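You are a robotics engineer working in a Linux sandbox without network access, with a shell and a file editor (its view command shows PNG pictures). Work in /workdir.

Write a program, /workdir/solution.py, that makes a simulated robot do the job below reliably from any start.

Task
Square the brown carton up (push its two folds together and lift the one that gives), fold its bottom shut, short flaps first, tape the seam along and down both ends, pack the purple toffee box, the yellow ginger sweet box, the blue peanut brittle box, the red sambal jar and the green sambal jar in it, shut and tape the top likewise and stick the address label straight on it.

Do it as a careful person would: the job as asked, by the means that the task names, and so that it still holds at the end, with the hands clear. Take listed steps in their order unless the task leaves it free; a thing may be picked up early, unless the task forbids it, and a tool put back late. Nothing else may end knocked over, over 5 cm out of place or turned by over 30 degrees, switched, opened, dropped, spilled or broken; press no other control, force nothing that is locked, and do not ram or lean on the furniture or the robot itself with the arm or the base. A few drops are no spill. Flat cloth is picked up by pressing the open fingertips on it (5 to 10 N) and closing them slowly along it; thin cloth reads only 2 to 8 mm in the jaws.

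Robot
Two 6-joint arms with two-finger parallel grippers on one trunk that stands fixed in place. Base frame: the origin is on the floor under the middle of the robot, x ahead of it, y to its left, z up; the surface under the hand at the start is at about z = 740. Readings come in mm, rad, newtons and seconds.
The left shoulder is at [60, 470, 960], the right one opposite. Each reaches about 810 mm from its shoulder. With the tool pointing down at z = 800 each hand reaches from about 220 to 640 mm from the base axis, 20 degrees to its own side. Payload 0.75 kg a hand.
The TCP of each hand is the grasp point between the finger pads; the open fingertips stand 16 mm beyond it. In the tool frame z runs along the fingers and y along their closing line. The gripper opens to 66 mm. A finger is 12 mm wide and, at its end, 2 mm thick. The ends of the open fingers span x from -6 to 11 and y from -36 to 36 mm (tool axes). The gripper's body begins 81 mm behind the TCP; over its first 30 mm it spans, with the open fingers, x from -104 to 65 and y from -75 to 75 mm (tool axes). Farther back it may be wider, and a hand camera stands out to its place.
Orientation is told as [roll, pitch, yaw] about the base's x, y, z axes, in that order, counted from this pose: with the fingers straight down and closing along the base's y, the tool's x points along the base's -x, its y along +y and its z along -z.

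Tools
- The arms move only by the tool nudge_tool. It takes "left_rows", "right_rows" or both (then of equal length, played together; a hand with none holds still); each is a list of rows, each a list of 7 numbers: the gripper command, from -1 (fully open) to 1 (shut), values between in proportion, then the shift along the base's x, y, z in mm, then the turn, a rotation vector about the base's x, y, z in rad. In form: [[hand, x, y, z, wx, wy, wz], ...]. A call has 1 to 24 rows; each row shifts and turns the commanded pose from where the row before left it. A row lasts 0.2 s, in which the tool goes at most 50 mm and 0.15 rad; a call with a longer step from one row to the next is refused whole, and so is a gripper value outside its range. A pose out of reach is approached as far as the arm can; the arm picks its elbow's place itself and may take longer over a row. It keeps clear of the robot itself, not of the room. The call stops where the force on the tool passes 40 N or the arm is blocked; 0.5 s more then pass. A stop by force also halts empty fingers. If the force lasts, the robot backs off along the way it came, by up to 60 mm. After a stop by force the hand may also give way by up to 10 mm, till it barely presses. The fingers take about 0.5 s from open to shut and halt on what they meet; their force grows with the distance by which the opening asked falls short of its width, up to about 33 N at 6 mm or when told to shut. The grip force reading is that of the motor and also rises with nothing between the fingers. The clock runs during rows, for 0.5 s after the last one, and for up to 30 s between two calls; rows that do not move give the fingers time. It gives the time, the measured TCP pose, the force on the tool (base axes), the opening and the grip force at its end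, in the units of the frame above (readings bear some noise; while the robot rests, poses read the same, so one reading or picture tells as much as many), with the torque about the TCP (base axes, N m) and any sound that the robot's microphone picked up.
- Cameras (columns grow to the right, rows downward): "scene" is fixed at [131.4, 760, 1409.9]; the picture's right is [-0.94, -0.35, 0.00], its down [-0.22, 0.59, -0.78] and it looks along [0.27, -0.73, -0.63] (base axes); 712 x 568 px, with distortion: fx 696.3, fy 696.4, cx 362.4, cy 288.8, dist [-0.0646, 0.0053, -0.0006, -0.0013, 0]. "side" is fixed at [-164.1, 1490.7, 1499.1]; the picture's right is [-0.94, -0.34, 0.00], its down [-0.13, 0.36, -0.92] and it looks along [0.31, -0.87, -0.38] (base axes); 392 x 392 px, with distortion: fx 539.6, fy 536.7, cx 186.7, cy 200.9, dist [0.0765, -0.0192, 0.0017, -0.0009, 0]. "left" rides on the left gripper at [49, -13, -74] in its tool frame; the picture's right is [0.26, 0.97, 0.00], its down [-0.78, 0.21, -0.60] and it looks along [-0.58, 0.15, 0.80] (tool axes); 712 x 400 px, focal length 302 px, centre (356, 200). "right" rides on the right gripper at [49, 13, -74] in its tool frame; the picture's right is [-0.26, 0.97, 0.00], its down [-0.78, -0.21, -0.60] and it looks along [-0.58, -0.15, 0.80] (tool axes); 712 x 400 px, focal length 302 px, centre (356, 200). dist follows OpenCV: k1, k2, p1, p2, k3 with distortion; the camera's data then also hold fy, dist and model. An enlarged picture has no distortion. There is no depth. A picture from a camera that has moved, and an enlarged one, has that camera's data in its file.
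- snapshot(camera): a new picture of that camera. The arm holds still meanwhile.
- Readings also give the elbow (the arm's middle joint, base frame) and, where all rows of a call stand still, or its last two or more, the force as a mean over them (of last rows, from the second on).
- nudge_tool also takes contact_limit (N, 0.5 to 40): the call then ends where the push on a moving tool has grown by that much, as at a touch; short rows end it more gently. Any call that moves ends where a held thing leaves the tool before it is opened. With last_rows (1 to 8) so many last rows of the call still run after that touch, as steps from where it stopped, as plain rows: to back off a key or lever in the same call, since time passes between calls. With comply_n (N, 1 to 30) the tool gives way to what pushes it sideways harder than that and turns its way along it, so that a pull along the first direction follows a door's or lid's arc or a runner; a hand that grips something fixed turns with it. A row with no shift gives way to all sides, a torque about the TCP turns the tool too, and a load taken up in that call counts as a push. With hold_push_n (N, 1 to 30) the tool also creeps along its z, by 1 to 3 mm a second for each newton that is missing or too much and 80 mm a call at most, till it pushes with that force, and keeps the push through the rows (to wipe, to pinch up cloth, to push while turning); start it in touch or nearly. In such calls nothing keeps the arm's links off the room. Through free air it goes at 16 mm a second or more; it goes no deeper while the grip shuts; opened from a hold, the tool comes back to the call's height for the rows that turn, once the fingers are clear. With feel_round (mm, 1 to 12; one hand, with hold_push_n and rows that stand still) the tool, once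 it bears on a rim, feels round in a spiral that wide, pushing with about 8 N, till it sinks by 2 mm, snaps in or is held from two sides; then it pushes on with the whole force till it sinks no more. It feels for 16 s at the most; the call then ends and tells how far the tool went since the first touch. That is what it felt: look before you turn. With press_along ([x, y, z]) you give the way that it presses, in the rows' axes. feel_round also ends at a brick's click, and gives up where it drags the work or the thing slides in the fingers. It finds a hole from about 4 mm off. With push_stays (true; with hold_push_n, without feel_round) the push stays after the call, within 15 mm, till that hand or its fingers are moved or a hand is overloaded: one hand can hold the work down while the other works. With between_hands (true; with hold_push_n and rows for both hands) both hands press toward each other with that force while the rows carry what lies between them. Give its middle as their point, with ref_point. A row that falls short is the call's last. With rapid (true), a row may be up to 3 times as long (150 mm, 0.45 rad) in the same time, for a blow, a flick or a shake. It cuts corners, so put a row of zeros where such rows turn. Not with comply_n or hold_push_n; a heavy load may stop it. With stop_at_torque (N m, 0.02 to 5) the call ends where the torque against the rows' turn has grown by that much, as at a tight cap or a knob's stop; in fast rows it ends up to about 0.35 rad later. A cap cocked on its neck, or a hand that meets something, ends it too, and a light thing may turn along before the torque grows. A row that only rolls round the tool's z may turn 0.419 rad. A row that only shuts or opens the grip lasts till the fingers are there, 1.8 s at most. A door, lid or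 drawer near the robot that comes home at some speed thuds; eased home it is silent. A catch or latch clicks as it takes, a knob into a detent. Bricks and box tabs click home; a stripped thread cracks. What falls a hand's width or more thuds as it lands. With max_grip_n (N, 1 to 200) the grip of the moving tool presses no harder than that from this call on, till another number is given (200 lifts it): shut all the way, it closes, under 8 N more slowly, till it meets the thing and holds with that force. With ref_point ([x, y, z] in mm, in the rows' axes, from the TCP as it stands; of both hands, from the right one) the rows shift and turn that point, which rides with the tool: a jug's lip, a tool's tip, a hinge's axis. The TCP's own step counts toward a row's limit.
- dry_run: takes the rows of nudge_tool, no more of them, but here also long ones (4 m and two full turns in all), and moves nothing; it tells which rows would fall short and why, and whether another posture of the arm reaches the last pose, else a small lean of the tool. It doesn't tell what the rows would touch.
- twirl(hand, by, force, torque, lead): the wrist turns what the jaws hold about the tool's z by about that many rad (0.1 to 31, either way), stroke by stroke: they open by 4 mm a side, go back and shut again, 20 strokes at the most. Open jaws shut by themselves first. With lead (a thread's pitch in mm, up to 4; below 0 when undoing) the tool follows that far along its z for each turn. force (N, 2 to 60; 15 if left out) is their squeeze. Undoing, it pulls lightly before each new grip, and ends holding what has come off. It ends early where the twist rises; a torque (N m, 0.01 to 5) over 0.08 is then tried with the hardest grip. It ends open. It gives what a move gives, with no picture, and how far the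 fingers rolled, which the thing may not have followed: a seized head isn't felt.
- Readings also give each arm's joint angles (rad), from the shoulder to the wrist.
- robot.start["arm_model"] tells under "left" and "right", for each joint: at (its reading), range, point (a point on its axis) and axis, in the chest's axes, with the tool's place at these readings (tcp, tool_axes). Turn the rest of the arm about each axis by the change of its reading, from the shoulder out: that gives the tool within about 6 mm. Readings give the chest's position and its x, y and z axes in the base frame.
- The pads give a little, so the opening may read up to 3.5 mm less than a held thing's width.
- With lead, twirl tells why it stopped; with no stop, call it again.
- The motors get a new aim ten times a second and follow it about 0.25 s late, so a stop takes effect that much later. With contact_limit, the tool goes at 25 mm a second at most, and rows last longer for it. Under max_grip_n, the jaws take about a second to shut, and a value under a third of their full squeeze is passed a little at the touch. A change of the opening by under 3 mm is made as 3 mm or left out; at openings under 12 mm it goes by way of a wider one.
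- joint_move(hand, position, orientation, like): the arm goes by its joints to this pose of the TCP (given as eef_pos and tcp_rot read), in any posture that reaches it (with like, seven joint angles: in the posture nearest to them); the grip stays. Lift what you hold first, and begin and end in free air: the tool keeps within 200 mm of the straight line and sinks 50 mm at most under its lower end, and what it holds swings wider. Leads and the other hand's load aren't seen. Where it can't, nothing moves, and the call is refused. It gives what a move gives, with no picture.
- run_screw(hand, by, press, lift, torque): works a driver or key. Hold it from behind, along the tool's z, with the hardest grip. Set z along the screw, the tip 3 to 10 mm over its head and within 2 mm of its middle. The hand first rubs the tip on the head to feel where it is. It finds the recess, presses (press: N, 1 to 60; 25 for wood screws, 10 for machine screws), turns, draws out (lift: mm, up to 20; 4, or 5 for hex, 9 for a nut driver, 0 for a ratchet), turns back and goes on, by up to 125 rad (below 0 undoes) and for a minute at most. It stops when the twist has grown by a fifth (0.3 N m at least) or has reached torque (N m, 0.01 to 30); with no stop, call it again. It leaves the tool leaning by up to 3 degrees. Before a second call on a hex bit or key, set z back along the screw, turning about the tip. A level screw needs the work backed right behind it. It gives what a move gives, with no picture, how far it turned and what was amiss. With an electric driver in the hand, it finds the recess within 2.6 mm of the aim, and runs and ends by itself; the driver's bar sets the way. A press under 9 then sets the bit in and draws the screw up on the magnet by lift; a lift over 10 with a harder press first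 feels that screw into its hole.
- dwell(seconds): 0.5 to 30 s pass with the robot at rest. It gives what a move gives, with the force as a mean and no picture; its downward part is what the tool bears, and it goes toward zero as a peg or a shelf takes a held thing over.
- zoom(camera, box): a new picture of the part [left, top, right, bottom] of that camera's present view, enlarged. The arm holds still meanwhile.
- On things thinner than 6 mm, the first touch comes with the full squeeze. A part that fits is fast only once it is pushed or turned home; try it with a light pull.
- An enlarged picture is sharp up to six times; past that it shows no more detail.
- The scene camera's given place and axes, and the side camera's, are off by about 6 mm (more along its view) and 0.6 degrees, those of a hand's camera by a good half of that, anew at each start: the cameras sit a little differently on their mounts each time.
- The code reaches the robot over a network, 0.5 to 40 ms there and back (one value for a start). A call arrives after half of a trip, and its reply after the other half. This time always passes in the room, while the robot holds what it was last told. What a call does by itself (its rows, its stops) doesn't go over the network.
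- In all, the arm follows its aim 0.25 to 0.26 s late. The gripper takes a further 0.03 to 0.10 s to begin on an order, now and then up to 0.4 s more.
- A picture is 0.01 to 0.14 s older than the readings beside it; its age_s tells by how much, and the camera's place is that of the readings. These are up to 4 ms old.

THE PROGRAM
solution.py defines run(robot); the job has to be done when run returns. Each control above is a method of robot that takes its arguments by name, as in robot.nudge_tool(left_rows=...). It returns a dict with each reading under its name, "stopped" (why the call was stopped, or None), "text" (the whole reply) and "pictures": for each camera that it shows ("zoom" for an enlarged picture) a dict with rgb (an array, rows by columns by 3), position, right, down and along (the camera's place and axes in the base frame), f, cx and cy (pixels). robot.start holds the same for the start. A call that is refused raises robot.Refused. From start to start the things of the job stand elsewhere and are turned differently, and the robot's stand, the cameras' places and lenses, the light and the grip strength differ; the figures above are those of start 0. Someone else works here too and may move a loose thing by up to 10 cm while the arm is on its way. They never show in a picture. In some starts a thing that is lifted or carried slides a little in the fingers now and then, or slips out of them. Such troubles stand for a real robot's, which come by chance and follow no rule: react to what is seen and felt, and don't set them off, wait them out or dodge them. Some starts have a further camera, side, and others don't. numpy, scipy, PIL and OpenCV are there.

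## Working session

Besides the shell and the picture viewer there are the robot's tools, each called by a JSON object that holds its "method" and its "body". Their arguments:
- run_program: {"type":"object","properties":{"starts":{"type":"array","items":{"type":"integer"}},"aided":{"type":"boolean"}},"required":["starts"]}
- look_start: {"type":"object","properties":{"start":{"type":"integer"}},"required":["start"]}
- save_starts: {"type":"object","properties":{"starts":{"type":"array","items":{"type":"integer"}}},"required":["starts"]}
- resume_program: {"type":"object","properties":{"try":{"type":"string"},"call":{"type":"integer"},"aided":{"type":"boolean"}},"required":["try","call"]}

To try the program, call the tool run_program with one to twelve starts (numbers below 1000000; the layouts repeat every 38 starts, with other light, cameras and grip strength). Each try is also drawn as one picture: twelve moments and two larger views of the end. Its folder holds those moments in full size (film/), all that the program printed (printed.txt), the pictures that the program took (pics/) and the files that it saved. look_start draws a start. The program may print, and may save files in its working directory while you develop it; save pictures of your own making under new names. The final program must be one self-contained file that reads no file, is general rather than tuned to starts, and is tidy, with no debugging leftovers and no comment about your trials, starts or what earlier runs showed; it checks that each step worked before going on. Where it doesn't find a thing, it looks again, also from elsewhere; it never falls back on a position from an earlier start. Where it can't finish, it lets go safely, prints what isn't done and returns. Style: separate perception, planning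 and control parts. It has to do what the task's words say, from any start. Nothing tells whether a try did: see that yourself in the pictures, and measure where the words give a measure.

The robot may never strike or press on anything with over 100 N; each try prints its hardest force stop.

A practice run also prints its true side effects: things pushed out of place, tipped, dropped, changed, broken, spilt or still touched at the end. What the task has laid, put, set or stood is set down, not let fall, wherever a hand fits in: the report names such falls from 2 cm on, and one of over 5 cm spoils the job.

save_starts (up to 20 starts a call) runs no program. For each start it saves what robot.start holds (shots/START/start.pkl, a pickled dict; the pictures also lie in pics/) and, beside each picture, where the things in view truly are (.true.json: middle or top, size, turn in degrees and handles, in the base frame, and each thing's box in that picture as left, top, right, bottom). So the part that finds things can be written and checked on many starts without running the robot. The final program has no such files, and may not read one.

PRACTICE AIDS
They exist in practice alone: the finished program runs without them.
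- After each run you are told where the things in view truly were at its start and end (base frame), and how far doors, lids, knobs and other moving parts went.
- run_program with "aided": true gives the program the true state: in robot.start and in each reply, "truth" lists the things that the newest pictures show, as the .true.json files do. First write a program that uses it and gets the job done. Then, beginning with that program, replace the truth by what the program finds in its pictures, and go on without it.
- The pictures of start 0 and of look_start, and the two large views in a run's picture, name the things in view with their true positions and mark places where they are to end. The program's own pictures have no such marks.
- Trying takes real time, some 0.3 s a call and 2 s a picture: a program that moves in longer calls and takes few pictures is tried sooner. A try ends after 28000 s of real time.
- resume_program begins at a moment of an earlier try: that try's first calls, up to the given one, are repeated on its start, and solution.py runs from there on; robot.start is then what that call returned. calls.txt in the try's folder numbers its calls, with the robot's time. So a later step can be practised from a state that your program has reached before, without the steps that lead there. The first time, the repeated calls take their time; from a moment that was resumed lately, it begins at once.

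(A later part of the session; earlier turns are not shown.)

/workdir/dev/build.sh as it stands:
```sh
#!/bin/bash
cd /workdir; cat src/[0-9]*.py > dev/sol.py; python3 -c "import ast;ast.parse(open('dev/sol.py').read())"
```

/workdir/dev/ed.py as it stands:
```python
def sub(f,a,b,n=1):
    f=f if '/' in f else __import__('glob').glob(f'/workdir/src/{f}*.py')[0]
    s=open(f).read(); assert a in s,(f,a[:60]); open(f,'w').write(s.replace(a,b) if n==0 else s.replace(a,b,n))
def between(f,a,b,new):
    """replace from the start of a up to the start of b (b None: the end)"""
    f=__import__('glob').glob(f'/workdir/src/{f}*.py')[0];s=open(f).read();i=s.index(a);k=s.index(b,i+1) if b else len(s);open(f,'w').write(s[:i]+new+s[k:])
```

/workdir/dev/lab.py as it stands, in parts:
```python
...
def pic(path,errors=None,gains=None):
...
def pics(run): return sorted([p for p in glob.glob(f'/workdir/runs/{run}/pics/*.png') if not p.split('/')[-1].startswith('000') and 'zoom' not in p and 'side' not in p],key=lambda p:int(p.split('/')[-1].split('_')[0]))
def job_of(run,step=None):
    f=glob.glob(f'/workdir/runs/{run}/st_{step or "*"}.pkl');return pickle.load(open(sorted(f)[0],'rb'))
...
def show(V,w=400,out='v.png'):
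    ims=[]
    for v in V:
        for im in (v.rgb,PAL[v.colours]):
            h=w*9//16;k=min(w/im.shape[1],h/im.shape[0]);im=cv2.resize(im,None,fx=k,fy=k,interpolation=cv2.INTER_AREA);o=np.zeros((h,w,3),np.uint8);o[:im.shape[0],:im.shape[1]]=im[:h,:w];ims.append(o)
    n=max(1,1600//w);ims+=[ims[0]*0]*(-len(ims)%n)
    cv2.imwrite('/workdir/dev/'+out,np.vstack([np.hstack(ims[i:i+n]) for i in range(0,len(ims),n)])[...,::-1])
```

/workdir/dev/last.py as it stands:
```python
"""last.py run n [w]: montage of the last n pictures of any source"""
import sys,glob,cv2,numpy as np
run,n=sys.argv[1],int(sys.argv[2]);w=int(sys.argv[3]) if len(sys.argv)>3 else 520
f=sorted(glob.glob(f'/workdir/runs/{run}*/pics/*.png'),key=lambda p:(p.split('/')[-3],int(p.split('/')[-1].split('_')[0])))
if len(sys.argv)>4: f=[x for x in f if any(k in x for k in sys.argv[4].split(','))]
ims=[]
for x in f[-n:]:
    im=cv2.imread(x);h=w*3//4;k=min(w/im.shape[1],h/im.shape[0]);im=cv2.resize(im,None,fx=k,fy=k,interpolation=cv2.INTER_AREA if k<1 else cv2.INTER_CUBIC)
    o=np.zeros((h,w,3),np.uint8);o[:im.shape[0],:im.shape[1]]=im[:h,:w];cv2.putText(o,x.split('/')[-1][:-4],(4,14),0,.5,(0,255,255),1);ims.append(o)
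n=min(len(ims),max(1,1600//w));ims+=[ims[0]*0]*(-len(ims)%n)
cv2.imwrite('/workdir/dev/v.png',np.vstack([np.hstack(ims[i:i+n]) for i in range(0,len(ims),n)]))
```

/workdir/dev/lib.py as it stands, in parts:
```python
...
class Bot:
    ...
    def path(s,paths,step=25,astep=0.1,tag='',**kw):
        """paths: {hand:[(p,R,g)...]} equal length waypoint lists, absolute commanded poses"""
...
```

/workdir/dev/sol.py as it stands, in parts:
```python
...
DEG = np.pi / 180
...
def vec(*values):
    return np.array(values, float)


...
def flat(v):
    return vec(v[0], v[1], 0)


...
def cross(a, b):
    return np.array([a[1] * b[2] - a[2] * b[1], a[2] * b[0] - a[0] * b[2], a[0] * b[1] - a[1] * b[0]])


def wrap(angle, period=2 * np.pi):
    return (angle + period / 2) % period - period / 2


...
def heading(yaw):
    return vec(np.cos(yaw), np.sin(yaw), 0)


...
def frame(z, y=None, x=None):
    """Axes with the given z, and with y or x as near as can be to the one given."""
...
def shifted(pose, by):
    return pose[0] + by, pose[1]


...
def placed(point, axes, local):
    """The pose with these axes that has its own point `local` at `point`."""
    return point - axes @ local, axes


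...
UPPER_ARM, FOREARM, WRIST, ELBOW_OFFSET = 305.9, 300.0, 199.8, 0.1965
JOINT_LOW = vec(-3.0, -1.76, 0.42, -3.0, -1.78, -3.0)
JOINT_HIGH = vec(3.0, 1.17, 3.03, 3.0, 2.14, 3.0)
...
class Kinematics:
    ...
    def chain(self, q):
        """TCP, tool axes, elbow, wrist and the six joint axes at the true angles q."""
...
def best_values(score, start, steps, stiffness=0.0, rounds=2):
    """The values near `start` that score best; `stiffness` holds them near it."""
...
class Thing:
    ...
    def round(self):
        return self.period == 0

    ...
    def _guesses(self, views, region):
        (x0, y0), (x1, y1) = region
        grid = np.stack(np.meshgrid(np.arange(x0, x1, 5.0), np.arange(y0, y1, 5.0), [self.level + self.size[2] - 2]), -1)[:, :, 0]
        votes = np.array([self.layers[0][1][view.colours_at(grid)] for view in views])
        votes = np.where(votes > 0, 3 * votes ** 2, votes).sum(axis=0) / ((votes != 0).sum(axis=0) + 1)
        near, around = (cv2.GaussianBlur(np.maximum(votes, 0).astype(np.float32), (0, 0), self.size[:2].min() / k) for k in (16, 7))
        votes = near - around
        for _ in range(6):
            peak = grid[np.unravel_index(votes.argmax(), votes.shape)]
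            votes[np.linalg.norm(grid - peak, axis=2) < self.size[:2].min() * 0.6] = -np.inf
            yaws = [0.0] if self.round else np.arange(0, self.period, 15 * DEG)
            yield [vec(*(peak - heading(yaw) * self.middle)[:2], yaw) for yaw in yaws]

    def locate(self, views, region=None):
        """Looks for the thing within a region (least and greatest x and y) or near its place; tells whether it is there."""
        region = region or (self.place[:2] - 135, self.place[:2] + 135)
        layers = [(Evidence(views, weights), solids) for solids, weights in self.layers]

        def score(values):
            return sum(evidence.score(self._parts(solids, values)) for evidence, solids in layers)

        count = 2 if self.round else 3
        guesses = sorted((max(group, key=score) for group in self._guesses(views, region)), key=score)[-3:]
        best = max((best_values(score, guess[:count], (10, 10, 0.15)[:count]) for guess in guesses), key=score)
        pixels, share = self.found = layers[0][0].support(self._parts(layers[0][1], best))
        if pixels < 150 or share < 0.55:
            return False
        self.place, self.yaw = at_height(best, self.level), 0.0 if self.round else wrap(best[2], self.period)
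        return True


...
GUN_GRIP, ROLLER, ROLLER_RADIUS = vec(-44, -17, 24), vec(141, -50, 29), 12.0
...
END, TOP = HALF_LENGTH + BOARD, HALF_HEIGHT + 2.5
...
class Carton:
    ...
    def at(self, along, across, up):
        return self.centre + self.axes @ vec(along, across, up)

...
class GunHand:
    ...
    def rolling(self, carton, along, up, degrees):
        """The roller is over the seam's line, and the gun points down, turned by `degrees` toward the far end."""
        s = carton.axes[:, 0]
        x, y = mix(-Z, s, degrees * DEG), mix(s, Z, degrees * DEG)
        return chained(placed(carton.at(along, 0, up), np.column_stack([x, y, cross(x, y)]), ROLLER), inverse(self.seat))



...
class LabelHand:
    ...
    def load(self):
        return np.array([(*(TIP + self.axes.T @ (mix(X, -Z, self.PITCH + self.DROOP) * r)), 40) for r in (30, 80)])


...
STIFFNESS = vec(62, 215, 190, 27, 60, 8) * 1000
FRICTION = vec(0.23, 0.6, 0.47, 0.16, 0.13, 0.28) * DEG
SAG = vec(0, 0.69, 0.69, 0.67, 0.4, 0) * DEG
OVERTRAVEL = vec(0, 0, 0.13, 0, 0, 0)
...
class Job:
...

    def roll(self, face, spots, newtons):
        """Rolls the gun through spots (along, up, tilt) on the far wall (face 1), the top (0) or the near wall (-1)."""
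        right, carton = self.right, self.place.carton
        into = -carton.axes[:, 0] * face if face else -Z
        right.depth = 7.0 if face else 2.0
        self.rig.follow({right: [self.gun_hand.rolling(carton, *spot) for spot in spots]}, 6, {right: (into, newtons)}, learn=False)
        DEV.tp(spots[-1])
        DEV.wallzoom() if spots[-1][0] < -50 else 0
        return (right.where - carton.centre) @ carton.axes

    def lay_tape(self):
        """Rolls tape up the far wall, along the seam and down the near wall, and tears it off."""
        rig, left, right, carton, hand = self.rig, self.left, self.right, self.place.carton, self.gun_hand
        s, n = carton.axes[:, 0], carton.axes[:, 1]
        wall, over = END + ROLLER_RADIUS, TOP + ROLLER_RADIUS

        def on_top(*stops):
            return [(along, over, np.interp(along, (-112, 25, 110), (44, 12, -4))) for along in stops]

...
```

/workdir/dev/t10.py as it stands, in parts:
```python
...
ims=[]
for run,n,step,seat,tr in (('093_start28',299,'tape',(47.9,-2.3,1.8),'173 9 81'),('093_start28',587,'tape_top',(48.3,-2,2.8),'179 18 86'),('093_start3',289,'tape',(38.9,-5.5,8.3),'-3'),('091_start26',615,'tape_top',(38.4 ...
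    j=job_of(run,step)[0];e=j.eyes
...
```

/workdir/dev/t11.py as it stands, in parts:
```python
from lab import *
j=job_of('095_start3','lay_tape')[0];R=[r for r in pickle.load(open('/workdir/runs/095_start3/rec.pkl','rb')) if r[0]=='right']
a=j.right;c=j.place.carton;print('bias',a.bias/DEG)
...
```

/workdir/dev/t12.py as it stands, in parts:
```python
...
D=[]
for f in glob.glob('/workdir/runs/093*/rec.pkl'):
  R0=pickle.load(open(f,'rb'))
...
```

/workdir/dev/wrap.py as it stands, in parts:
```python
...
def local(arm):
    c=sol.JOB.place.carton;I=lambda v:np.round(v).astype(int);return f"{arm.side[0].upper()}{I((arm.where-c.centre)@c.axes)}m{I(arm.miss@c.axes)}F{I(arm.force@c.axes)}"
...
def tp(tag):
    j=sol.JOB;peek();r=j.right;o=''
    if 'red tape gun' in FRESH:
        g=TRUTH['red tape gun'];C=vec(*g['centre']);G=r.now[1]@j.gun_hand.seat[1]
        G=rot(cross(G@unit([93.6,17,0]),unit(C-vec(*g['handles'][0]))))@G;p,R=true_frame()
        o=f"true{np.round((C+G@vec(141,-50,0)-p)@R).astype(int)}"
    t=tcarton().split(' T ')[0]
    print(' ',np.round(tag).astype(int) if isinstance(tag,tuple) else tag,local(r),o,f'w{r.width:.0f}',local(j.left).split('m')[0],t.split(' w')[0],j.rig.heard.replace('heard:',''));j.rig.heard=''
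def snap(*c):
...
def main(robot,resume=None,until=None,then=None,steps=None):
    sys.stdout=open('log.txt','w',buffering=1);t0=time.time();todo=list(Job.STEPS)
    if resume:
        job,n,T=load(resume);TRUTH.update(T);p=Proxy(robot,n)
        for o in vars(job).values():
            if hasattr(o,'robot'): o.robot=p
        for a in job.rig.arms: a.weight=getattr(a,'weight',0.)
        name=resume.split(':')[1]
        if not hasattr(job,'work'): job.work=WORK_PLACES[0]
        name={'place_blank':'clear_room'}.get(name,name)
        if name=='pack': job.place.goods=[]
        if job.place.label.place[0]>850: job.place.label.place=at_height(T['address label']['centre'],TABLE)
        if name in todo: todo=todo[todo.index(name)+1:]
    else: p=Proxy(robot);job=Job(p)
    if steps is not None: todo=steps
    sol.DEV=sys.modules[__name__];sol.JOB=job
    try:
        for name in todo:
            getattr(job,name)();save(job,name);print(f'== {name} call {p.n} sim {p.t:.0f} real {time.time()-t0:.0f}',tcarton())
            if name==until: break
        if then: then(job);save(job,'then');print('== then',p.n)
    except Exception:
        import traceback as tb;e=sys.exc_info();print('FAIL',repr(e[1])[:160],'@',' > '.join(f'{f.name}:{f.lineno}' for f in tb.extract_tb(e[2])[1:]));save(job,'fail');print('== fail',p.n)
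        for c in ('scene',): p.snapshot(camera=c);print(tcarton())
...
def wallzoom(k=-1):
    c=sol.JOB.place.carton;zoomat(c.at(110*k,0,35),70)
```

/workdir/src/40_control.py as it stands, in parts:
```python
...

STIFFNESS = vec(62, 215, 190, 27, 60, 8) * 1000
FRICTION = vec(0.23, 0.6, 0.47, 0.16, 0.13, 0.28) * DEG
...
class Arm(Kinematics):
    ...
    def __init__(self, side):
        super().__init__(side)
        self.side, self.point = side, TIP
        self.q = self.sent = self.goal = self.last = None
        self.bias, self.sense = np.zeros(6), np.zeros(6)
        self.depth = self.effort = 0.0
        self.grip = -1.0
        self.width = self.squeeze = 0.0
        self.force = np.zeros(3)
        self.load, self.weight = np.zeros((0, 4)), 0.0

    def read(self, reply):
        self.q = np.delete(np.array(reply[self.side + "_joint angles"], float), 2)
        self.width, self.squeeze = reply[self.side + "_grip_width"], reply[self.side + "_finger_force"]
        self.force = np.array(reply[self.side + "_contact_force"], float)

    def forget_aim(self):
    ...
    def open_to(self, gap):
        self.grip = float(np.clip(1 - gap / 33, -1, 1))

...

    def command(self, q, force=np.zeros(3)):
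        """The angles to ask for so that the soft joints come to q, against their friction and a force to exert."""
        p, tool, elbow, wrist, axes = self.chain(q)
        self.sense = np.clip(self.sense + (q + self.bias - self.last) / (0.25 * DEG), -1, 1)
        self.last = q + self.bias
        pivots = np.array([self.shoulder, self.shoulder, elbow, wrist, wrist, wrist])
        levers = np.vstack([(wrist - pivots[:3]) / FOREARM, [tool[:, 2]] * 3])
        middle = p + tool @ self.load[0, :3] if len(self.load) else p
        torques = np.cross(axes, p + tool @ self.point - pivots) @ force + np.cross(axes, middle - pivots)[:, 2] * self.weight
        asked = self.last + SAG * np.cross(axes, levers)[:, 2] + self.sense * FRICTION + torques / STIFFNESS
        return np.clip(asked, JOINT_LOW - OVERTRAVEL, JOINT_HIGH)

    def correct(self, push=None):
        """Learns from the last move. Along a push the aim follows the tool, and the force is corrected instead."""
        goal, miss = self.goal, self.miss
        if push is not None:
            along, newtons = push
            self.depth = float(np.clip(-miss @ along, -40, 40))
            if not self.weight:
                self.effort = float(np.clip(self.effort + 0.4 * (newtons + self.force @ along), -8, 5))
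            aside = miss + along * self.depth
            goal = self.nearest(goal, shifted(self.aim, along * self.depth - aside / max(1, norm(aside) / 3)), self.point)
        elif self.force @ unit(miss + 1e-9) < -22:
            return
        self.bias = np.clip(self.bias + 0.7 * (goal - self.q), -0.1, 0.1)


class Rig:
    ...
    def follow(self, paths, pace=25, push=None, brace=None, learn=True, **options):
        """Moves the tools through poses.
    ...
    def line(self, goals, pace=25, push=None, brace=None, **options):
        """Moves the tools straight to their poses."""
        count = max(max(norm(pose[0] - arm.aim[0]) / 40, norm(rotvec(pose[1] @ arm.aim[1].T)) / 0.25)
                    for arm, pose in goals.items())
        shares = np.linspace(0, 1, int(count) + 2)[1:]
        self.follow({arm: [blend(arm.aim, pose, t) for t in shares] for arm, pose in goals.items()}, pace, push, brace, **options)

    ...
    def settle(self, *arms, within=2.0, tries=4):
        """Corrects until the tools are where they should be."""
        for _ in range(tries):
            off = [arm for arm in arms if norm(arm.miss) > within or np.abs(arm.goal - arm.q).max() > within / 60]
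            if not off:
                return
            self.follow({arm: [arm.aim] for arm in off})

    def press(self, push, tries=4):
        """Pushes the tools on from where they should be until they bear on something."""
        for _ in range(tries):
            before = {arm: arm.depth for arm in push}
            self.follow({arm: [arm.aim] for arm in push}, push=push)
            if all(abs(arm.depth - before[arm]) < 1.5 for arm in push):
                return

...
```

```bash
cd /workdir/dev; cat > t13.py <<'E'
from lab import *
np.set_printoptions(precision=2)
D=[]
for f in glob.glob('/workdir/runs/093*/rec.pkl')+['/workdir/runs/095_start3/rec.pkl']:
  R0=pickle.load(open(f,'rb'))
  for side in SIDES:
    k=Arm(side);R=[r for r in R0 if r[0]==side]
    for a,b in zip(R,R[1:]):
        if np.abs(a[1]-b[1]).max()<1e-6 or np.abs(b[1]-b[2]).max()>.2: continue
        p,tool,el,wr,ax=k.chain(b[2]);piv=np.array((k.shoulder,k.shoulder,el,wr,wr,wr));ax=np.array(ax)
        tau=np.cross(ax,p-piv)@b[3]/1000+ax@b[4]
        lev=np.vstack([(wr-piv[:3])/300,[tool[:,2]]*3])
        D.append((-tau,(b[1]-b[2])/DEG,np.cross(ax,lev)[:,2],np.sign(b[2]-a[2]),'095' in f and side=='right'))
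T,Y,G,S,U=(np.array(x) for x in zip(*D))
W=400;im=np.full((2*W,3*W,3),255,np.uint8)
for j in range(6):
    a=np.c_[T[:,j],G[:,j],S[:,j]];y=Y[:,j];w=np.ones(len(y))
    for _ in range(20):
        x=np.linalg.solve(a.T@(a*w[:,None])+0.05*np.eye(3),a.T@(w*y));r=y-a@x;w=1/(1+(r/0.3)**2)
    print(j+1,'K',round(1/x[0]/DEG),x,round(np.median(np.abs(r))*1.5,2))
    sx=np.percentile(np.abs(T[:,j]),99);sy=np.percentile(np.abs(y),99)
    for t,v,u in zip(T[:,j],y-x[1]*G[:,j],U): cv2.circle(im,(int(j%3*W+W/2+np.clip(t/sx,-1.1,1.1)*W*.44),int(j//3*W+W/2-np.clip(v/sy,-1.1,1.1)*W*.44)),1+int(u),(0,0,255) if u else (0,0,0),-1)
    cv2.putText(im,f'{j+1} x{sx:.1f}Nm y{sy:.1f}deg',(j%3*W+10,j//3*W+20),0,.5,(255,0,0))
cv2.imwrite('v.png',im)
E
python3 t13.py
```

```text
1 K 86 [0.67 0.   0.23] 0.29
2 K 272 [0.21 0.67 0.6 ] 0.32
3 K 217 [0.26 0.64 0.31] 0.35
4 K 67 [0.85 0.56 0.14] 0.29
5 K 323 [0.18 0.45 0.16] 0.33
6 K 32 [1.77 0.   0.25] 0.32
```

View /workdir/dev/v.png

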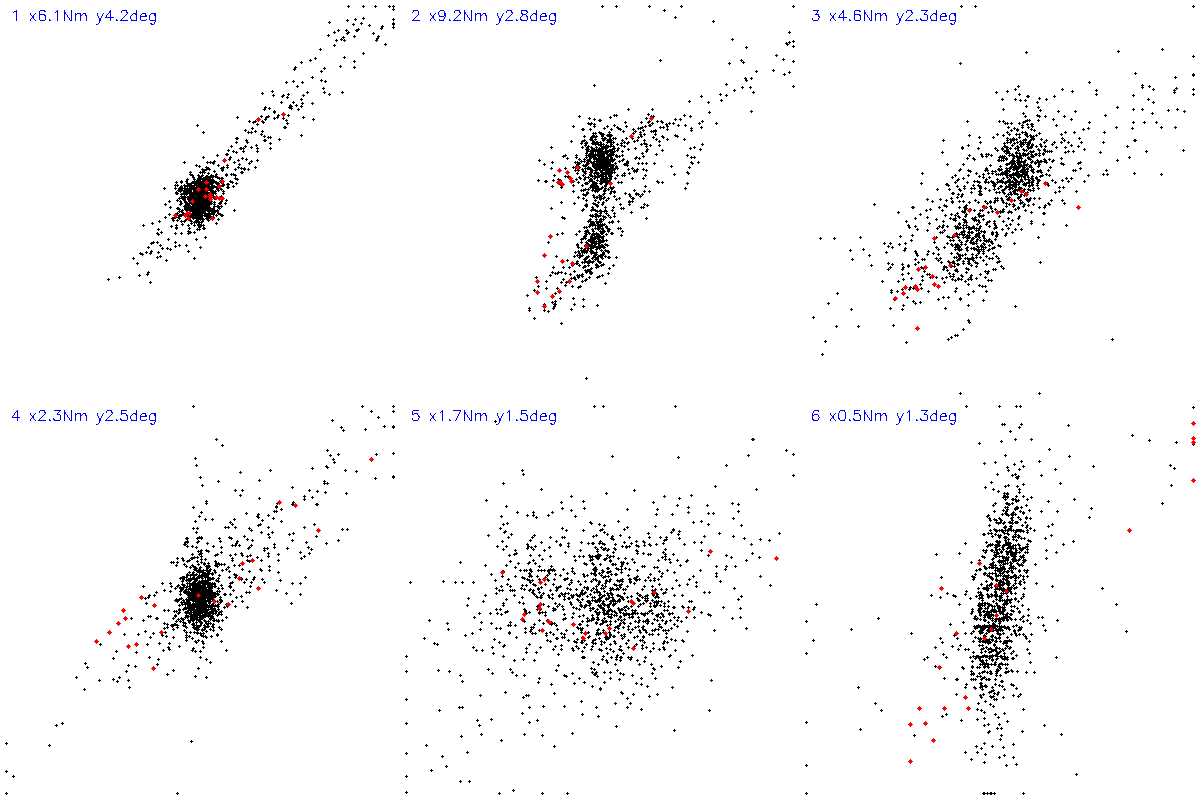

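```bash
cd /workdir/dev; cat > t14.py <<'E'
from lab import *
np.set_printoptions(precision=1)
SIG=vec(.4,.6,.8,.2,.7,.05)
def go(run,step):
    j=job_of(run,step)[0];R=[r for r in pickle.load(open(f'/workdir/runs/{run}/rec.pkl','rb')) if r[0]=='right']
    a=j.right;c=j.place.carton;seat=j.gun_hand.seat;last=None;out=[]
    for _,sent,q,F,T in R:
        if last is not None and np.abs(sent-last).max()<1e-6: continue
        last=sent;p,tool,el,wr,ax=a.chain(q+a.zero);piv=np.array((a.shoulder,a.shoulder,el,wr,wr,wr));ax=np.array(ax)
        roller=p+tool@(seat[0]+seat[1]@ROLLER);loc=(roller-c.centre)@c.axes
        if abs(loc[1])>20 or not -20<loc[2]<130 or abs(loc[0])>260 or (tool@seat[1])[2,0]>-.5: continue
        p0,t0,e0,w0,a0=a.chain(q);a0=np.array(a0);tau=np.cross(a0,p0-np.array((a.shoulder,a.shoulder,e0,w0,w0,w0)))@F/1000+a0@T
        mid=p+tool@(seat[0]+seat[1]@vec(*COM));tau=tau+np.cross(ax,mid-piv)[:,2]*WT/1000
        J=np.cross(ax,roller-piv)@c.axes/1000
        f=np.linalg.solve(J.T@(J/SIG[:,None]**2)+np.eye(3)/np.array([25,4,25]),J.T@(tau/SIG**2))
        out.append(f"{loc.round().astype(int)} f{f} t{(tau*10).round().astype(int)}".replace('  ',' '))
    return out
COM=(20,0,29);WT=4.6
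A=go('095_start3','lay_tape');B=go('093_start3','tape');C=go('093_start28','tape')
for r in itertools.zip_longest(A,B[-24:],fillvalue=''): print(f'{r[0]:62}{r[1]}')
E
python3 t14.py
```

```text
[147  1 -16] f[ 0.6 -0.1 0.6] t[-9 6 -5 0 -8 0]               [168 -18 85] f[-1. -0.9 -0.8] t[ 6 -1 8 0 10 0]
[149  1 -12] f[0.5 0.6 0.4] t[-2 -1 -6 2 -5 0]                [172 -19 78] f[-1.2 -0.9 -1.3] t[ 6 3 9 -1 10 0]
[147 -2 -11] f[-0.3 0.6 -0.4] t[ 3 4 -1 1 -2 0]               [149  0 -16] f[ 0.3 -0.1 0.7] t[-8 6 -7 1 -9 1]
[134  0 -3] f[5.7 0.9 1.7] t[-29 -9 -24 -4 -19 -6]            [148  1 -7] f[0.5 0.3 1. ] t[-4 -1 -8 2 -6 0]
[130  0 23] f[ 4.  0.7 -1.5] t[-20  7 -5 -9 -13 -6]           [137 -3 -7] f[3.8 0.5 2.1] t[-22 -7 -20 -2 -15 -3]
[106  4 65] f[-0.5 0.1 -0.9] t[ 1 8 3 -1 -2 0]                [133  1  3] f[ 2.5 -0.8 -0.2] t[-12 -5 -1 -7 -3 -4]
[117  4 72] f[0.8 0.3 1.9] t[ -8 -4 -12  2 -8  0]             [132  0 17] f[ 3.  0.7 -1.8] t[-13  7 -3 -8 -10 -5]
[130 -7 57] f[1.2 0.9 2.8] t[ -8 -11 -20  2 -11  0]           [130 -1 42] f[ 3.1 -1.2 -1.4] t[-23 12  2 -12 -9 -5]
[55 -3 63] f[0.6 1.1 3.5] t[ -2 -17 -25 -1 -11 -1]            [112  0 70] f[0.3 0.3 1. ] t[ -7  1 -10  0 -8  0]
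[-28 -4 64] f[ 0.4 0.1 -0.8] t[-7 -1 7 0 5 0]                 [114  0 62] f[0.4 0.7 2.5] t[ -6 -8 -17  3 -10  1]
[-75 -3 64] f[ 0.1 -0.4 0. ] t[-2 -5 4 0 5 0]                 [117 -6 61] f[-0.3 -0.4 2.9] t[ 1 -17 -9  3  0  1]
[-115  -2  65] f[ 0.2 -0.2 0.8] t[ -4 -10  0 -2  6 -1]        [88 -1 60] f[1. 1.3 5.7] t[ -5 -28 -34  3 -14  0]
[-129  -3  62] f[ 0.9 -0.2 -1.5] t[-7 0 10 3 9 0]             [48 1 61] f[0.5 1. 5.8] t[ 1 -30 -34  1 -13  0]
[-135  -2  64] f[ 0.5 -0.1 -0.7] t[-4 -2 7 1 6 0]             [12 0 61] f[0.5 1.2 5. ] t[ -5 -26 -30 -5 -12 -1]
[-141  -2  64] f[ 0.7 0.3 -0.7] t[-6 -3 5 0 6 0]              [-30 -3 62] f[ 0.1 -0.7 4.7] t[ 0 -25 -15 -6 -1 -2]
[-147  -2  64] f[0.3 0. 0.1] t[-4 -7 3 -1 7 0]                [-72 -3 63] f[ 0.9 -0.4 5. ] t[ -6 -28 -14 -12  5 -4]
[-154  -2  63] f[ 0.5 0.9 -0.6] t[-8 -7 3 -1 7 0]             [-120  -4  62] f[-0.3 0.2 4.5] t[ -2 -29 -14 -11  5 -3]
[-106  8  65] f[-0.6 0.7 1.7] t[ 4 -3 -10 -6 -7 -1]           [-136  -1  50] f[-0.2 1.2 1. ] t[ -4 -13 -8 -5  2  0]
[-102  11  64] f[-0.8 0.2 6.3] t[ 4 -28 -21 -18  1 -5]        [-131  0  38] f[-2.9 0.1 1.7] t[ 17 -2 -13 -1 -11  1]
[-102  15  60] f[-1.3 -0.6 8.9] t[ 9 -38 -26 -23  4 -8]       [-127  -2  51] f[-2.3 -0.1 -0.8] t[10 -3 -1 6 -2 4]
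[-101  17  44] f[-0.7 0.3 11.5] t[ 5 -49 -35 -33  6 -11]      [-126  1  31] f[-3.9 0.4 1.2] t[ 18 -12 -15  1 -8  3]
[-233  5  98] f[ 0.3 0.6 -1.1] t[-4 5 6 -1 3 0]               [-125  0  4] f[-4.  1.1 1.2] t[ 17 -13 -18 -1 -10  4]
[-234  3 116] f[-0.4 -0.2 -0.2] t[4 2 2 1 1 0]                [-244  3  87] f[ 0.  0.1 -0.6] t[-1 3 5 0 3 0]
                                                              [-245  1 108] f[ 0.  0.2 -0.6] t[-3 1 7 0 6 0]
```

```bash
cd /workdir; python3 - <<'E'
import sys;sys.path.insert(0,'dev')
from ed import *
sub('40','STIFFNESS = vec(62, 215, 190, 27, 60, 8) * 1000','STIFFNESS = vec(80, 260, 215, 55, 100, 22) * 1000\nTORQUE_NOISE = vec(400, 600, 800, 200, 700, 50)')
sub('40','self.force = np.zeros(3)\n        self.load','self.force, self.torque = np.zeros(3), np.zeros(3)\n        self.load')
sub('40','''        self.force = np.array(reply[self.side + "_contact_force"], float)
''','''        self.force, self.torque = vec(*reply[self.side + "_contact_force"]), vec(*reply[self.side + "_wrist_torque"]) * 1000
''')
between('40','    def command(','    def correct(','''    def levers(self, q, local):
        """How a point of the tool moves with each joint."""
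        p, tool, elbow, wrist, axes = self.chain(q)
        return np.cross(axes, p + tool @ local - [self.shoulder, self.shoulder, elbow, wrist, wrist, wrist])

    def load_torques(self, q):
        return self.levers(q, self.load[0, :3])[:, 2] * self.weight if self.weight else 0.0

    def command(self, q, force=np.zeros(3)):
        """The angles to ask for so that the soft joints come to q, against their friction and a force to exert."""
        self.sense = np.clip(self.sense + (q + self.bias - self.last) / (0.25 * DEG), -1, 1)
        self.last = q + self.bias
        weights = np.r_[self.levers(q, -Z * WRIST)[:3, 2] / FOREARM, self.levers(q, 0 * Z)[3:, 2] / WRIST]
        torques = self.levers(q, self.point) @ force + self.load_torques(q)
        return np.clip(self.last + SAG * weights + self.sense * FRICTION + torques / STIFFNESS, JOINT_LOW - OVERTRAVEL, JOINT_HIGH)

    @property
    def felt(self):
        """The force on the steered point. With a long load it is best told from the joints that have least friction."""
        if not self.weight:
            return self.force
        torques = self.levers(self.q, 0 * Z) @ self.force + np.array(self.chain(self.q)[4]) @ self.torque + self.load_torques(self.q)
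        levers = self.levers(self.q, self.point) / TORQUE_NOISE[:, None]
        return np.linalg.solve(levers.T @ levers + np.eye(3) / 16, levers.T @ (torques / TORQUE_NOISE))

''')
sub('40','''            if not self.weight:
                self.effort = float(np.clip(self.effort + 0.4 * (newtons + self.force @ along), -8, 5))
''','''            self.effort = float(np.clip(self.effort + 0.5 * (newtons + self.felt @ along), -8, 6))
''')
between('56','    def roll(',None,'''    def roll(self, face, spots, learn=True):
        """Rolls the gun through spots (along, up, tilt) on the far wall (face 1), the top (0) or the near wall (-1)."""
        right, carton = self.right, self.place.carton
        push = (-carton.axes[:, 0] * face, 2.8) if face else (-Z, 5.5)
        for spot in spots:
            self.rig.follow({right: [self.gun_hand.rolling(carton, *spot)]}, 7, {right: push}, learn=learn)
            DEV.tp(spot)
        return (right.where - carton.centre) @ carton.axes

    def lay_tape(self):
        """Rolls tape up the far wall, along the seam and down the near wall, and tears it off."""
        rig, left, right, carton, hand = self.rig, self.left, self.right, self.place.carton, self.gun_hand
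        s, n = carton.axes[:, 0], carton.axes[:, 1]
        wall, over = END + ROLLER_RADIUS, TOP + ROLLER_RADIUS

        def on_top(*stops):
            return [(along, over, np.interp(along, (-112, 25, 110), (44, 12, -4))) for along in stops]

        def hover(*spots):
            rig.follow({right: [hand.rolling(carton, *spot) for spot in spots]}, 10, learn=False)
            DEV.tp(spots[-1])
            return (right.where - carton.centre) @ carton.axes

        rig.line({right: hand.rolling(carton, wall + 14, -6, -18)}, 15)
        rig.settle(right, within=3, tries=2)
        DEV.tp('start')
        right.depth = 5.0
        self.roll(1, [(wall, up, -18) for up in (-6, -4, 18, 42)])
        right.effort -= 1.5
        self.roll(1, [(wall, over + 3, -12)], learn=False)
        for more in (3, 8, 14):
            if hover((END - 8, over + more, -6))[0] < END:
                break
        self.roll(0, on_top(END - 10, END - 14, 80, 45))
        anchor = placed(carton.at(-45, 60, TOP), frame(-Z - n * 0.85 + s * 0.25, y=n), vec(2.5, 0, 16))
        rig.follow({left: [left.aim]})
        rig.line({left: shifted(left.aim, Z * 25)}, 10)
        left.open_to(0)
        rig.line({left: shifted(anchor, Z * 12)})
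        rig.line({left: anchor}, 10)
        rig.press({left: (-Z, 13)}, 2)
        DEV.tp('left on')
        self.roll(0, on_top(20, -8, -40, -75, -110))
        self.roll(0, [(-END - 8, over, 48)], learn=False)
        DEV.wallzoom()
        for more in (2, 7, 13):
            if hover((-wall - more, TOP + 4, 50), (-wall - more, TOP - 8, 52))[2] < TOP - 2:
                break
        right.depth = 5.0
        for up in (TOP - 10, 36, 16, -6):
            self.roll(-1, [(-wall, up, 52)])
            DEV.wallzoom()
        hover((-155, 0, 48), (-185, 8, 35), (-215, 25, 22), (-235, 55, 12), (-240, 110, 10))
        DEV.wallzoom()
        rig.line({left: shifted(left.aim, Z * 60 + n * 30)}, 15)

''')
sub('dev/wrap.py','''local(r),o,f'w{r.width:.0f}',local(j.left).split('m')[0],''','''local(r).split('F')[0],'f',r.felt@j.place.carton.axes,o,f'w{r.width:.0f}',''')
sub('dev/wrap.py','''for a in job.rig.arms: a.weight=getattr(a,'weight',0.)''','''for a in job.rig.arms: a.read(robot.start)''')
E
bash dev/build.sh
cat > solution.py <<'F'
import sys,os;sys.path.insert(0,'/workdir/dev')
from wrap import *
def run(robot):
    s=os.getcwd().split('_')[-1]
    main(robot,resume=f'093_{s}:shut_bottom',steps=['take_gun','bring_gun','lay_tape'])
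F
```

```text
(no output)
```

{"method": "resume_program", "body": {"try": "093_start28", "call": 259, "aided": true}}

```text
start 28: the program ran to its end; ended at 355 s after 4 calls; force stops 0; side effects: paket back bottom is still touched; paket front bottom is still touched; picture: runs/096_start28/film.png
truly, at the start (base frame, mm): brown carton middle [413.0, -22.0, 742.0], turned -115.0 degrees; purple toffee box middle [336.0, 275.0, 756.0], turned 43.0 degrees; brown carton inside top [373.0, -3.0, 828.0], turned -115.0 degrees; yellow ginger sweet box middle [448.0, 199.0, 755.0], turned 101.0 degrees; blue peanut brittle box middle [550.0, 191.0, 757.0], turned 31.0 degrees; red sambal jar middle [248.0, 124.0, 770.0], turned 65.0 degrees; green sambal jar middle [537.0, 334.0, 770.0], turned -101.0 degrees; address label middle [673.0, -350.0, 815.0], turned -116.0 degrees; brown carton back wall middle [343.0, -176.0, 752.0], turned to 178.0 degrees (shut 90.0, open 0.0); brown carton back bottom flap middle [257.0, -137.0, 752.0], turned to 0.0 degrees (shut 90.0, open 0.0); brown carton left bottom flap middle [346.0, 47.0, 749.0], turned to 0.0 degrees (shut 90.0, open 0.0); brown carton back top flap middle [428.0, -215.0, 752.0], turned to 0.0 degrees (shut 90.0, open 0.0); brown carton front bottom flap middle [328.0, 17.0, 742.0], turned to 0.0 degrees (shut 90.0, open 0.0); brown carton left wall middle [428.0, 10.0, 749.0], turned to 2.0 degrees (shut 90.0, open 0.0); brown carton front top flap middle [498.0, -61.0, 742.0], turned to 0.0 degrees (shut 90.0, open 0.0); brown carton left top flap middle [510.0, -27.0, 749.0], turned to 0.0 degrees (shut 90.0, open 0.0)
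truly, at the end (base frame, mm): brown carton middle [334.0, -142.0, 876.0], turned -38.0 degrees; purple toffee box middle [273.0, 358.0, 756.0], turned 90.0 degrees; brown carton inside top [388.0, -74.0, 921.0], turned -38.0 degrees; yellow ginger sweet box middle [425.0, 401.0, 755.0], turned -180.0 degrees; blue peanut brittle box middle [530.0, 475.0, 757.0], turned 90.0 degrees; red sambal jar middle [290.0, 478.0, 770.0], turned 65.0 degrees; green sambal jar middle [537.0, 334.0, 770.0], turned -101.0 degrees; address label middle [673.0, -350.0, 815.0], turned -116.0 degrees; brown carton left bottom flap middle [328.0, -28.0, 922.0], turned to 91.2 degrees (shut 90.0, open 0.0); brown carton back bottom flap middle [420.0, -44.0, 927.0], turned to 90.3 degrees (shut 90.0, open 0.0); brown carton front bottom flap middle [361.0, -108.0, 927.0], turned to 89.8 degrees (shut 90.0, open 0.0); brown carton left wall middle [295.0, 0.0, 876.0], turned to 87.8 degrees (shut 90.0, open 0.0); red tape gun middle [438.0, -501.0, 769.0], turned -2.0 degrees; brown carton back wall middle [447.0, -10.0, 876.0], turned to 92.2 degrees (shut 90.0, open 0.0); brown carton right bottom flap middle [453.0, -124.0, 923.0], turned to 90.0 degrees (shut 90.0, open 0.0); brown carton left top flap middle [295.0, 0.0, 786.0], turned to -0.0 degrees (shut 90.0, open 0.0)
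truly, parts that move: brown carton back wall turns from 90 (shut) to 0 (open) degrees: 178 at the start, 45 to 178 on the way, 92.2 at the end; brown carton back bottom flap turns from 90 (shut) to 0 (open) degrees: 0 at the start, -3.4 to 90.3 on the way, 90.3 at the end; brown carton left bottom flap turns from 90 (shut) to 0 (open) degrees: 0 at the start, 0 to 150.3 on the way, 91.2 at the end; brown carton back top flap turns from 90 (shut) to 0 (open) degrees: 0 at the start, -0.7 to 3.5 on the way, -0.7 at the end; brown carton front bottom flap turns from 90 (shut) to 0 (open) degrees: 0 at the start, -3.7 to 90.3 on the way, 89.8 at the end; brown carton left wall turns from 90 (shut) to 0 (open) degrees: 2 at the start, 2 to 135 on the way, 87.8 at the end; brown carton front top flap turns from 90 (shut) to 0 (open) degrees: 0 at the start, -0.9 to 3.3 on the way, 3.3 at the end; brown carton left top flap turns from 90 (shut) to 0 (open) degrees: 0 at the start, 0 to 0 on the way, -0 at the end
```

```bash
cd /workdir; cat runs/096*/log.txt | cut -c1-130; python3 dev/last.py 096 6 400 zoom
```

```text
FAIL Trouble('no way for the hand to get there') @ take_gun:1792 > best_way:870
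== fail 262
T[334, -142, 876] -38/90 w88,88~ B 91 90 90 90 T -0 0~ 0~ -1~Traceback (most recent call last):
  File "/workdir/dev/last.py", line 10, in <module>
    n=min(len(ims),max(1,1600//w));ims+=[ims[0]*0]*(-len(ims)%n)
                                         ~~~^^^
IndexError: list index out of range
```

View /workdir/dev/v.png

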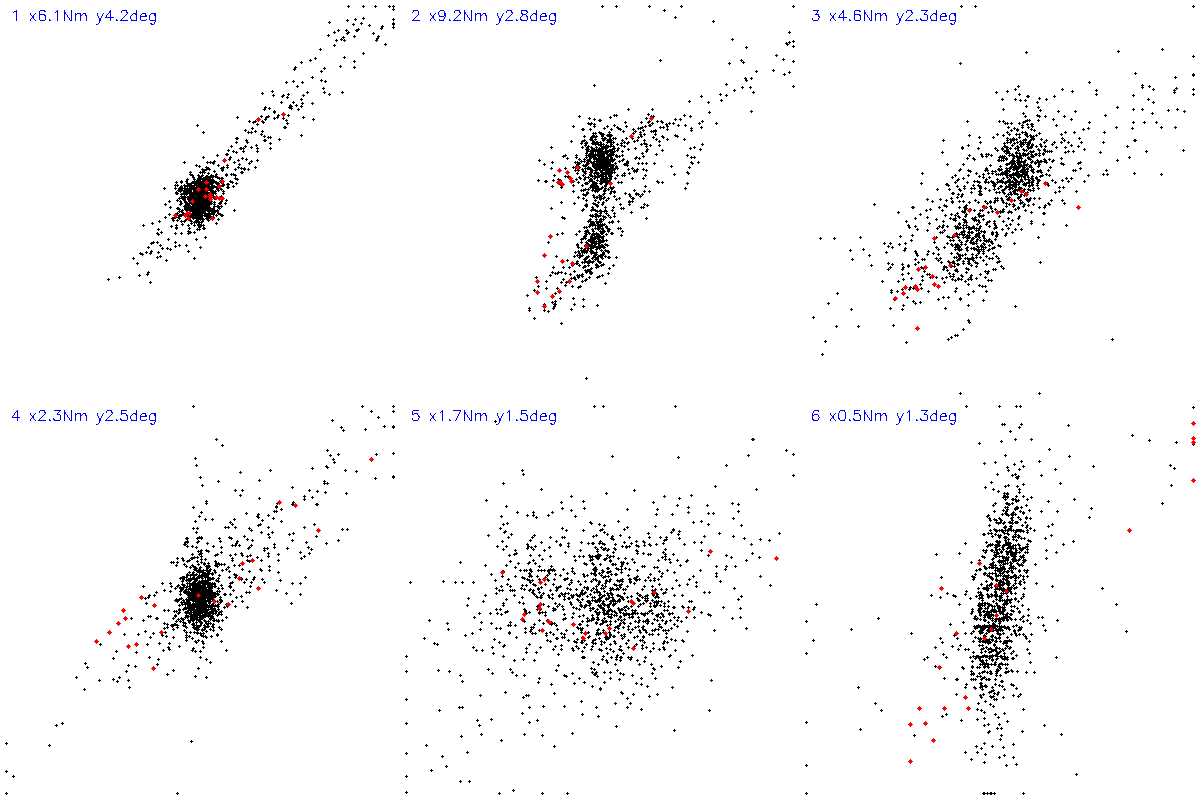

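```bash
cd /workdir/dev; cat > t15.py <<'E'
from lab import *
run='096_start28';j=job_of(run,'fail')[0];j0=job_of('093_start28','shut_bottom')[0]
print(j0.place.gun.place,j0.place.gun.yaw/DEG,'->',j.place.gun.place,j.place.gun.yaw/DEG,j.place.gun.found)
P=pics(run)[-3:-1];print(P,j.eyes.gains)
V=[pic(p,j.eyes.errors,j.eyes.gains) for p in P];show(V,800)
E
python3 t15.py
```

```text
[ 448.4 -501.5  740. ] -1.7841133396335165 -> [ 515.3 -511.1  740. ] 135.54882347344002 (np.float64(20866.5), np.float64(0.9685302513402493))
['/workdir/runs/096_start28/pics/295_right.png', '/workdir/runs/096_start28/pics/296_scene.png'] {'scene': array([1. , 1. , 0.9]), 'left': array([1. , 1. , 0.9]), 'right': array([1. , 1. , 0.9])}
```

View /workdir/dev/v.png

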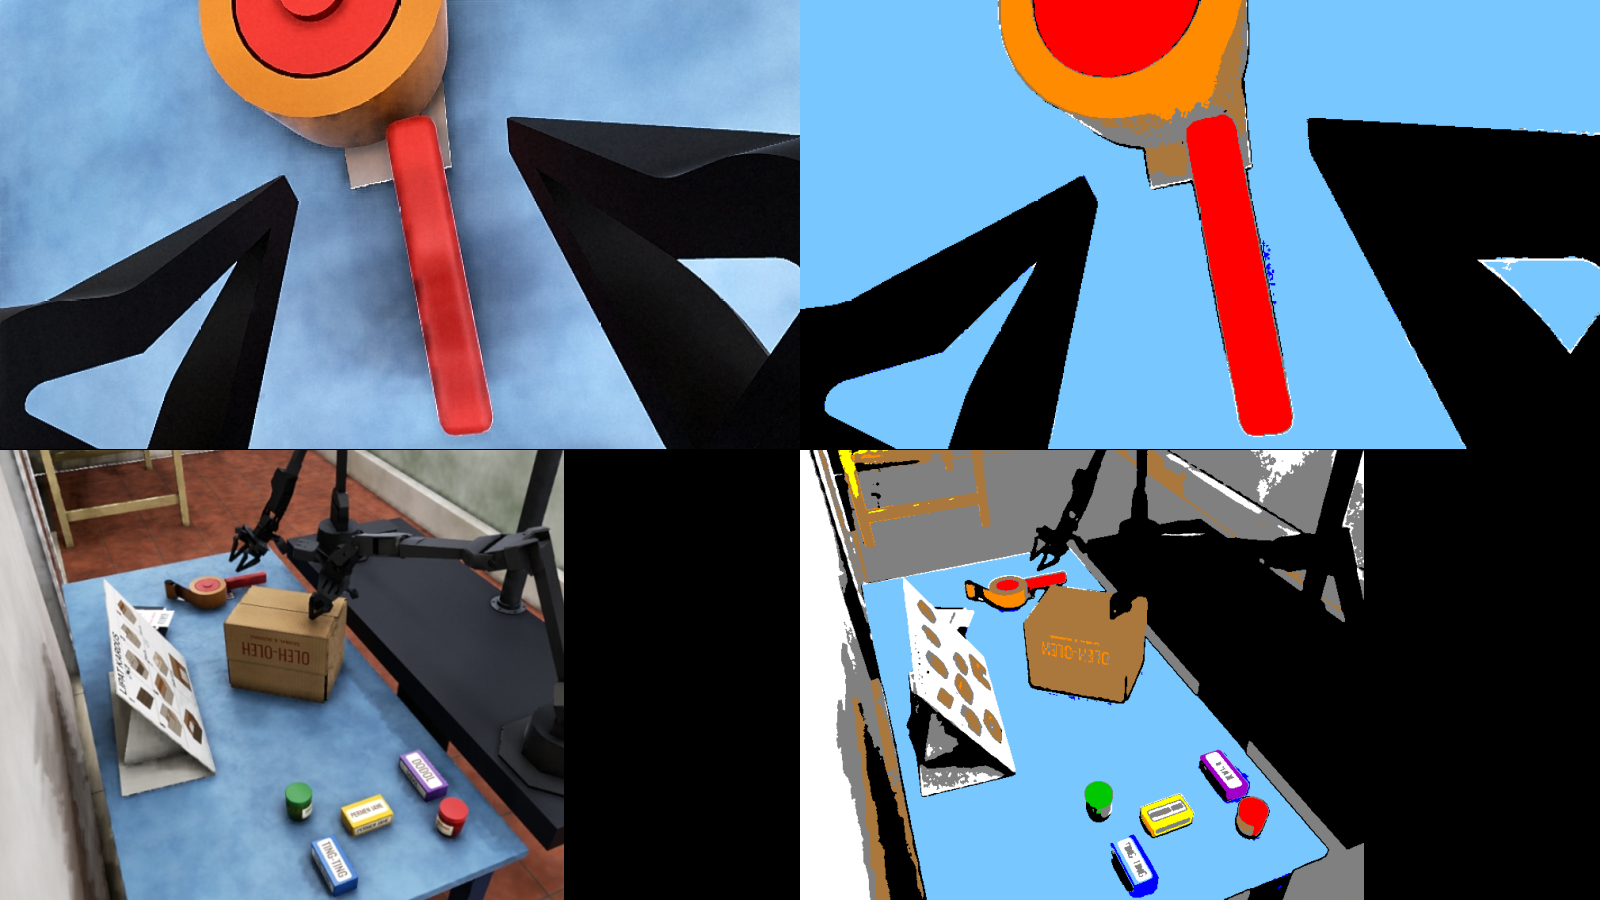

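```bash
cd /workdir; python3 - <<'E'
import sys;sys.path.insert(0,'dev')
from ed import *
sub('22','''            yaws = [0.0] if self.round else np.arange(0, self.period, 15 * DEG)
            yield [vec(*(peak - heading(yaw) * self.middle)[:2], yaw) for yaw in yaws]
''','''            yield self._turns(peak, 15 * DEG)

    def _turns(self, middle, step):
        yaws = [0.0] if self.round else np.arange(0, self.period, step)
        return [vec(*(middle - heading(yaw) * self.middle)[:2], yaw) for yaw in yaws]
''')
between('22','        count = 2 if self.round','        pixels, share = self.found','''        def refined(guess):
            return best_values(score, guess, (10, 10, 0.15))

        guesses = sorted((max(group, key=score) for group in self._guesses(views, region)), key=score)[-3:]
        best = max(map(refined, guesses + ([] if self.place is None else [vec(*self.place[:2], self.yaw)])), key=score)
        best = max(best, refined(max(self._turns(flat(best) + heading(best[2]) * self.middle, 5 * DEG), key=score)), key=score)
''')
E
bash dev/build.sh; cat >> dev/t15.py <<'E'
g=j0.place.gun;p=g.place;print(g.locate(V),g.place,g.yaw/DEG,g.found);g.place=None;print(g.locate(V,(p[:2]-135,p[:2]+135)),g.place,g.yaw/DEG,g.found)
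E
cd dev; python3 t15.py | tail -2
```

```text
True [ 448.4 -500.9  740. ] -1.8168876386104145 (np.float64(33845.5), np.float64(0.9623263814844827))
True [ 448.4 -500.7  740. ] -1.7676107697299128 (np.float64(33851.5), np.float64(0.9621413446644024))
```

{"method": "resume_program", "body": {"try": "093_start28", "call": 259, "aided": true}}

```text
start 28: the program ran to its end; ended at 426 s after 82 calls; force stops 0; side effects: paket gun is still touched; picture: runs/097_start28/film.png
truly, at the start (base frame, mm): brown carton middle [413.0, -22.0, 742.0], turned -115.0 degrees; purple toffee box middle [336.0, 275.0, 756.0], turned 43.0 degrees; brown carton inside top [373.0, -3.0, 828.0], turned -115.0 degrees; yellow ginger sweet box middle [448.0, 199.0, 755.0], turned 101.0 degrees; blue peanut brittle box middle [550.0, 191.0, 757.0], turned 31.0 degrees; red sambal jar middle [248.0, 124.0, 770.0], turned 65.0 degrees; green sambal jar middle [537.0, 334.0, 770.0], turned -101.0 degrees; address label middle [673.0, -350.0, 815.0], turned -116.0 degrees; brown carton back wall middle [343.0, -176.0, 752.0], turned to 178.0 degrees (shut 90.0, open 0.0); brown carton back bottom flap middle [257.0, -137.0, 752.0], turned to 0.0 degrees (shut 90.0, open 0.0); brown carton left bottom flap middle [346.0, 47.0, 749.0], turned to 0.0 degrees (shut 90.0, open 0.0); brown carton back top flap middle [428.0, -215.0, 752.0], turned to 0.0 degrees (shut 90.0, open 0.0); brown carton front bottom flap middle [328.0, 17.0, 742.0], turned to 0.0 degrees (shut 90.0, open 0.0); brown carton left wall middle [428.0, 10.0, 749.0], turned to 2.0 degrees (shut 90.0, open 0.0); brown carton front top flap middle [498.0, -61.0, 742.0], turned to 0.0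 degrees (shut 90.0, open 0.0); brown carton left top flap middle [510.0, -27.0, 749.0], turned to 0.0 degrees (shut 90.0, open 0.0)
truly, at the end (base frame, mm): brown carton middle [335.0, -137.0, 876.0], turned -38.0 degrees; purple toffee box middle [273.0, 358.0, 756.0], turned 90.0 degrees; brown carton inside top [389.0, -68.0, 921.0], turned -38.0 degrees; yellow ginger sweet box middle [425.0, 401.0, 755.0], turned -180.0 degrees; blue peanut brittle box middle [530.0, 475.0, 757.0], turned 90.0 degrees; red sambal jar middle [290.0, 478.0, 770.0], turned 65.0 degrees; green sambal jar middle [537.0, 334.0, 770.0], turned -101.0 degrees; address label middle [673.0, -350.0, 815.0], turned -116.0 degrees; red tape gun middle [213.0, 49.0, 1135.0], turned -15.0 degrees; brown carton back bottom flap middle [421.0, -38.0, 927.0], turned to 90.3 degrees (shut 90.0, open 0.0); brown carton left bottom flap middle [329.0, -23.0, 922.0], turned to 91.1 degrees (shut 90.0, open 0.0); brown carton back wall middle [447.0, -4.0, 876.0], turned to 92.1 degrees (shut 90.0, open 0.0); brown carton front bottom flap middle [362.0, -103.0, 927.0], turned to 90.3 degrees (shut 90.0, open 0.0); brown carton right bottom flap middle [454.0, -118.0, 923.0], turned to 90.0 degrees (shut 90.0, open 0.0); brown carton left wall middle [296.0, 5.0, 876.0], turned to 87.9 degrees (shut 90.0, open 0.0); brown carton back top flap middle [447.0, -4.0, 783.0], turned to 1.1 degrees (shut 90.0, open 0.0)
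truly, parts that move: brown carton back wall turns from 90 (shut) to 0 (open) degrees: 178 at the start, 92.1 to 178 on the way, 92.1 at the end; brown carton back bottom flap turns from 90 (shut) to 0 (open) degrees: 0 at the start, 0 to 90.3 on the way, 90.3 at the end; brown carton left bottom flap turns from 90 (shut) to 0 (open) degrees: 0 at the start, 0 to 91.2 on the way, 91.1 at the end; brown carton back top flap turns from 90 (shut) to 0 (open) degrees: 0 at the start, -1.1 to 1.1 on the way, 1.1 at the end; brown carton front bottom flap turns from 90 (shut) to 0 (open) degrees: 0 at the start, 0 to 90.3 on the way, 90.3 at the end; brown carton left wall turns from 90 (shut) to 0 (open) degrees: 2 at the start, 2 to 87.9 on the way, 87.9 at the end; brown carton front top flap turns from 90 (shut) to 0 (open) degrees: 0 at the start, 0 to 0 on the way, 0 at the end; brown carton left top flap turns from 90 (shut) to 0 (open) degrees: 0 at the start, 0 to 0 on the way, -0 at the end
```

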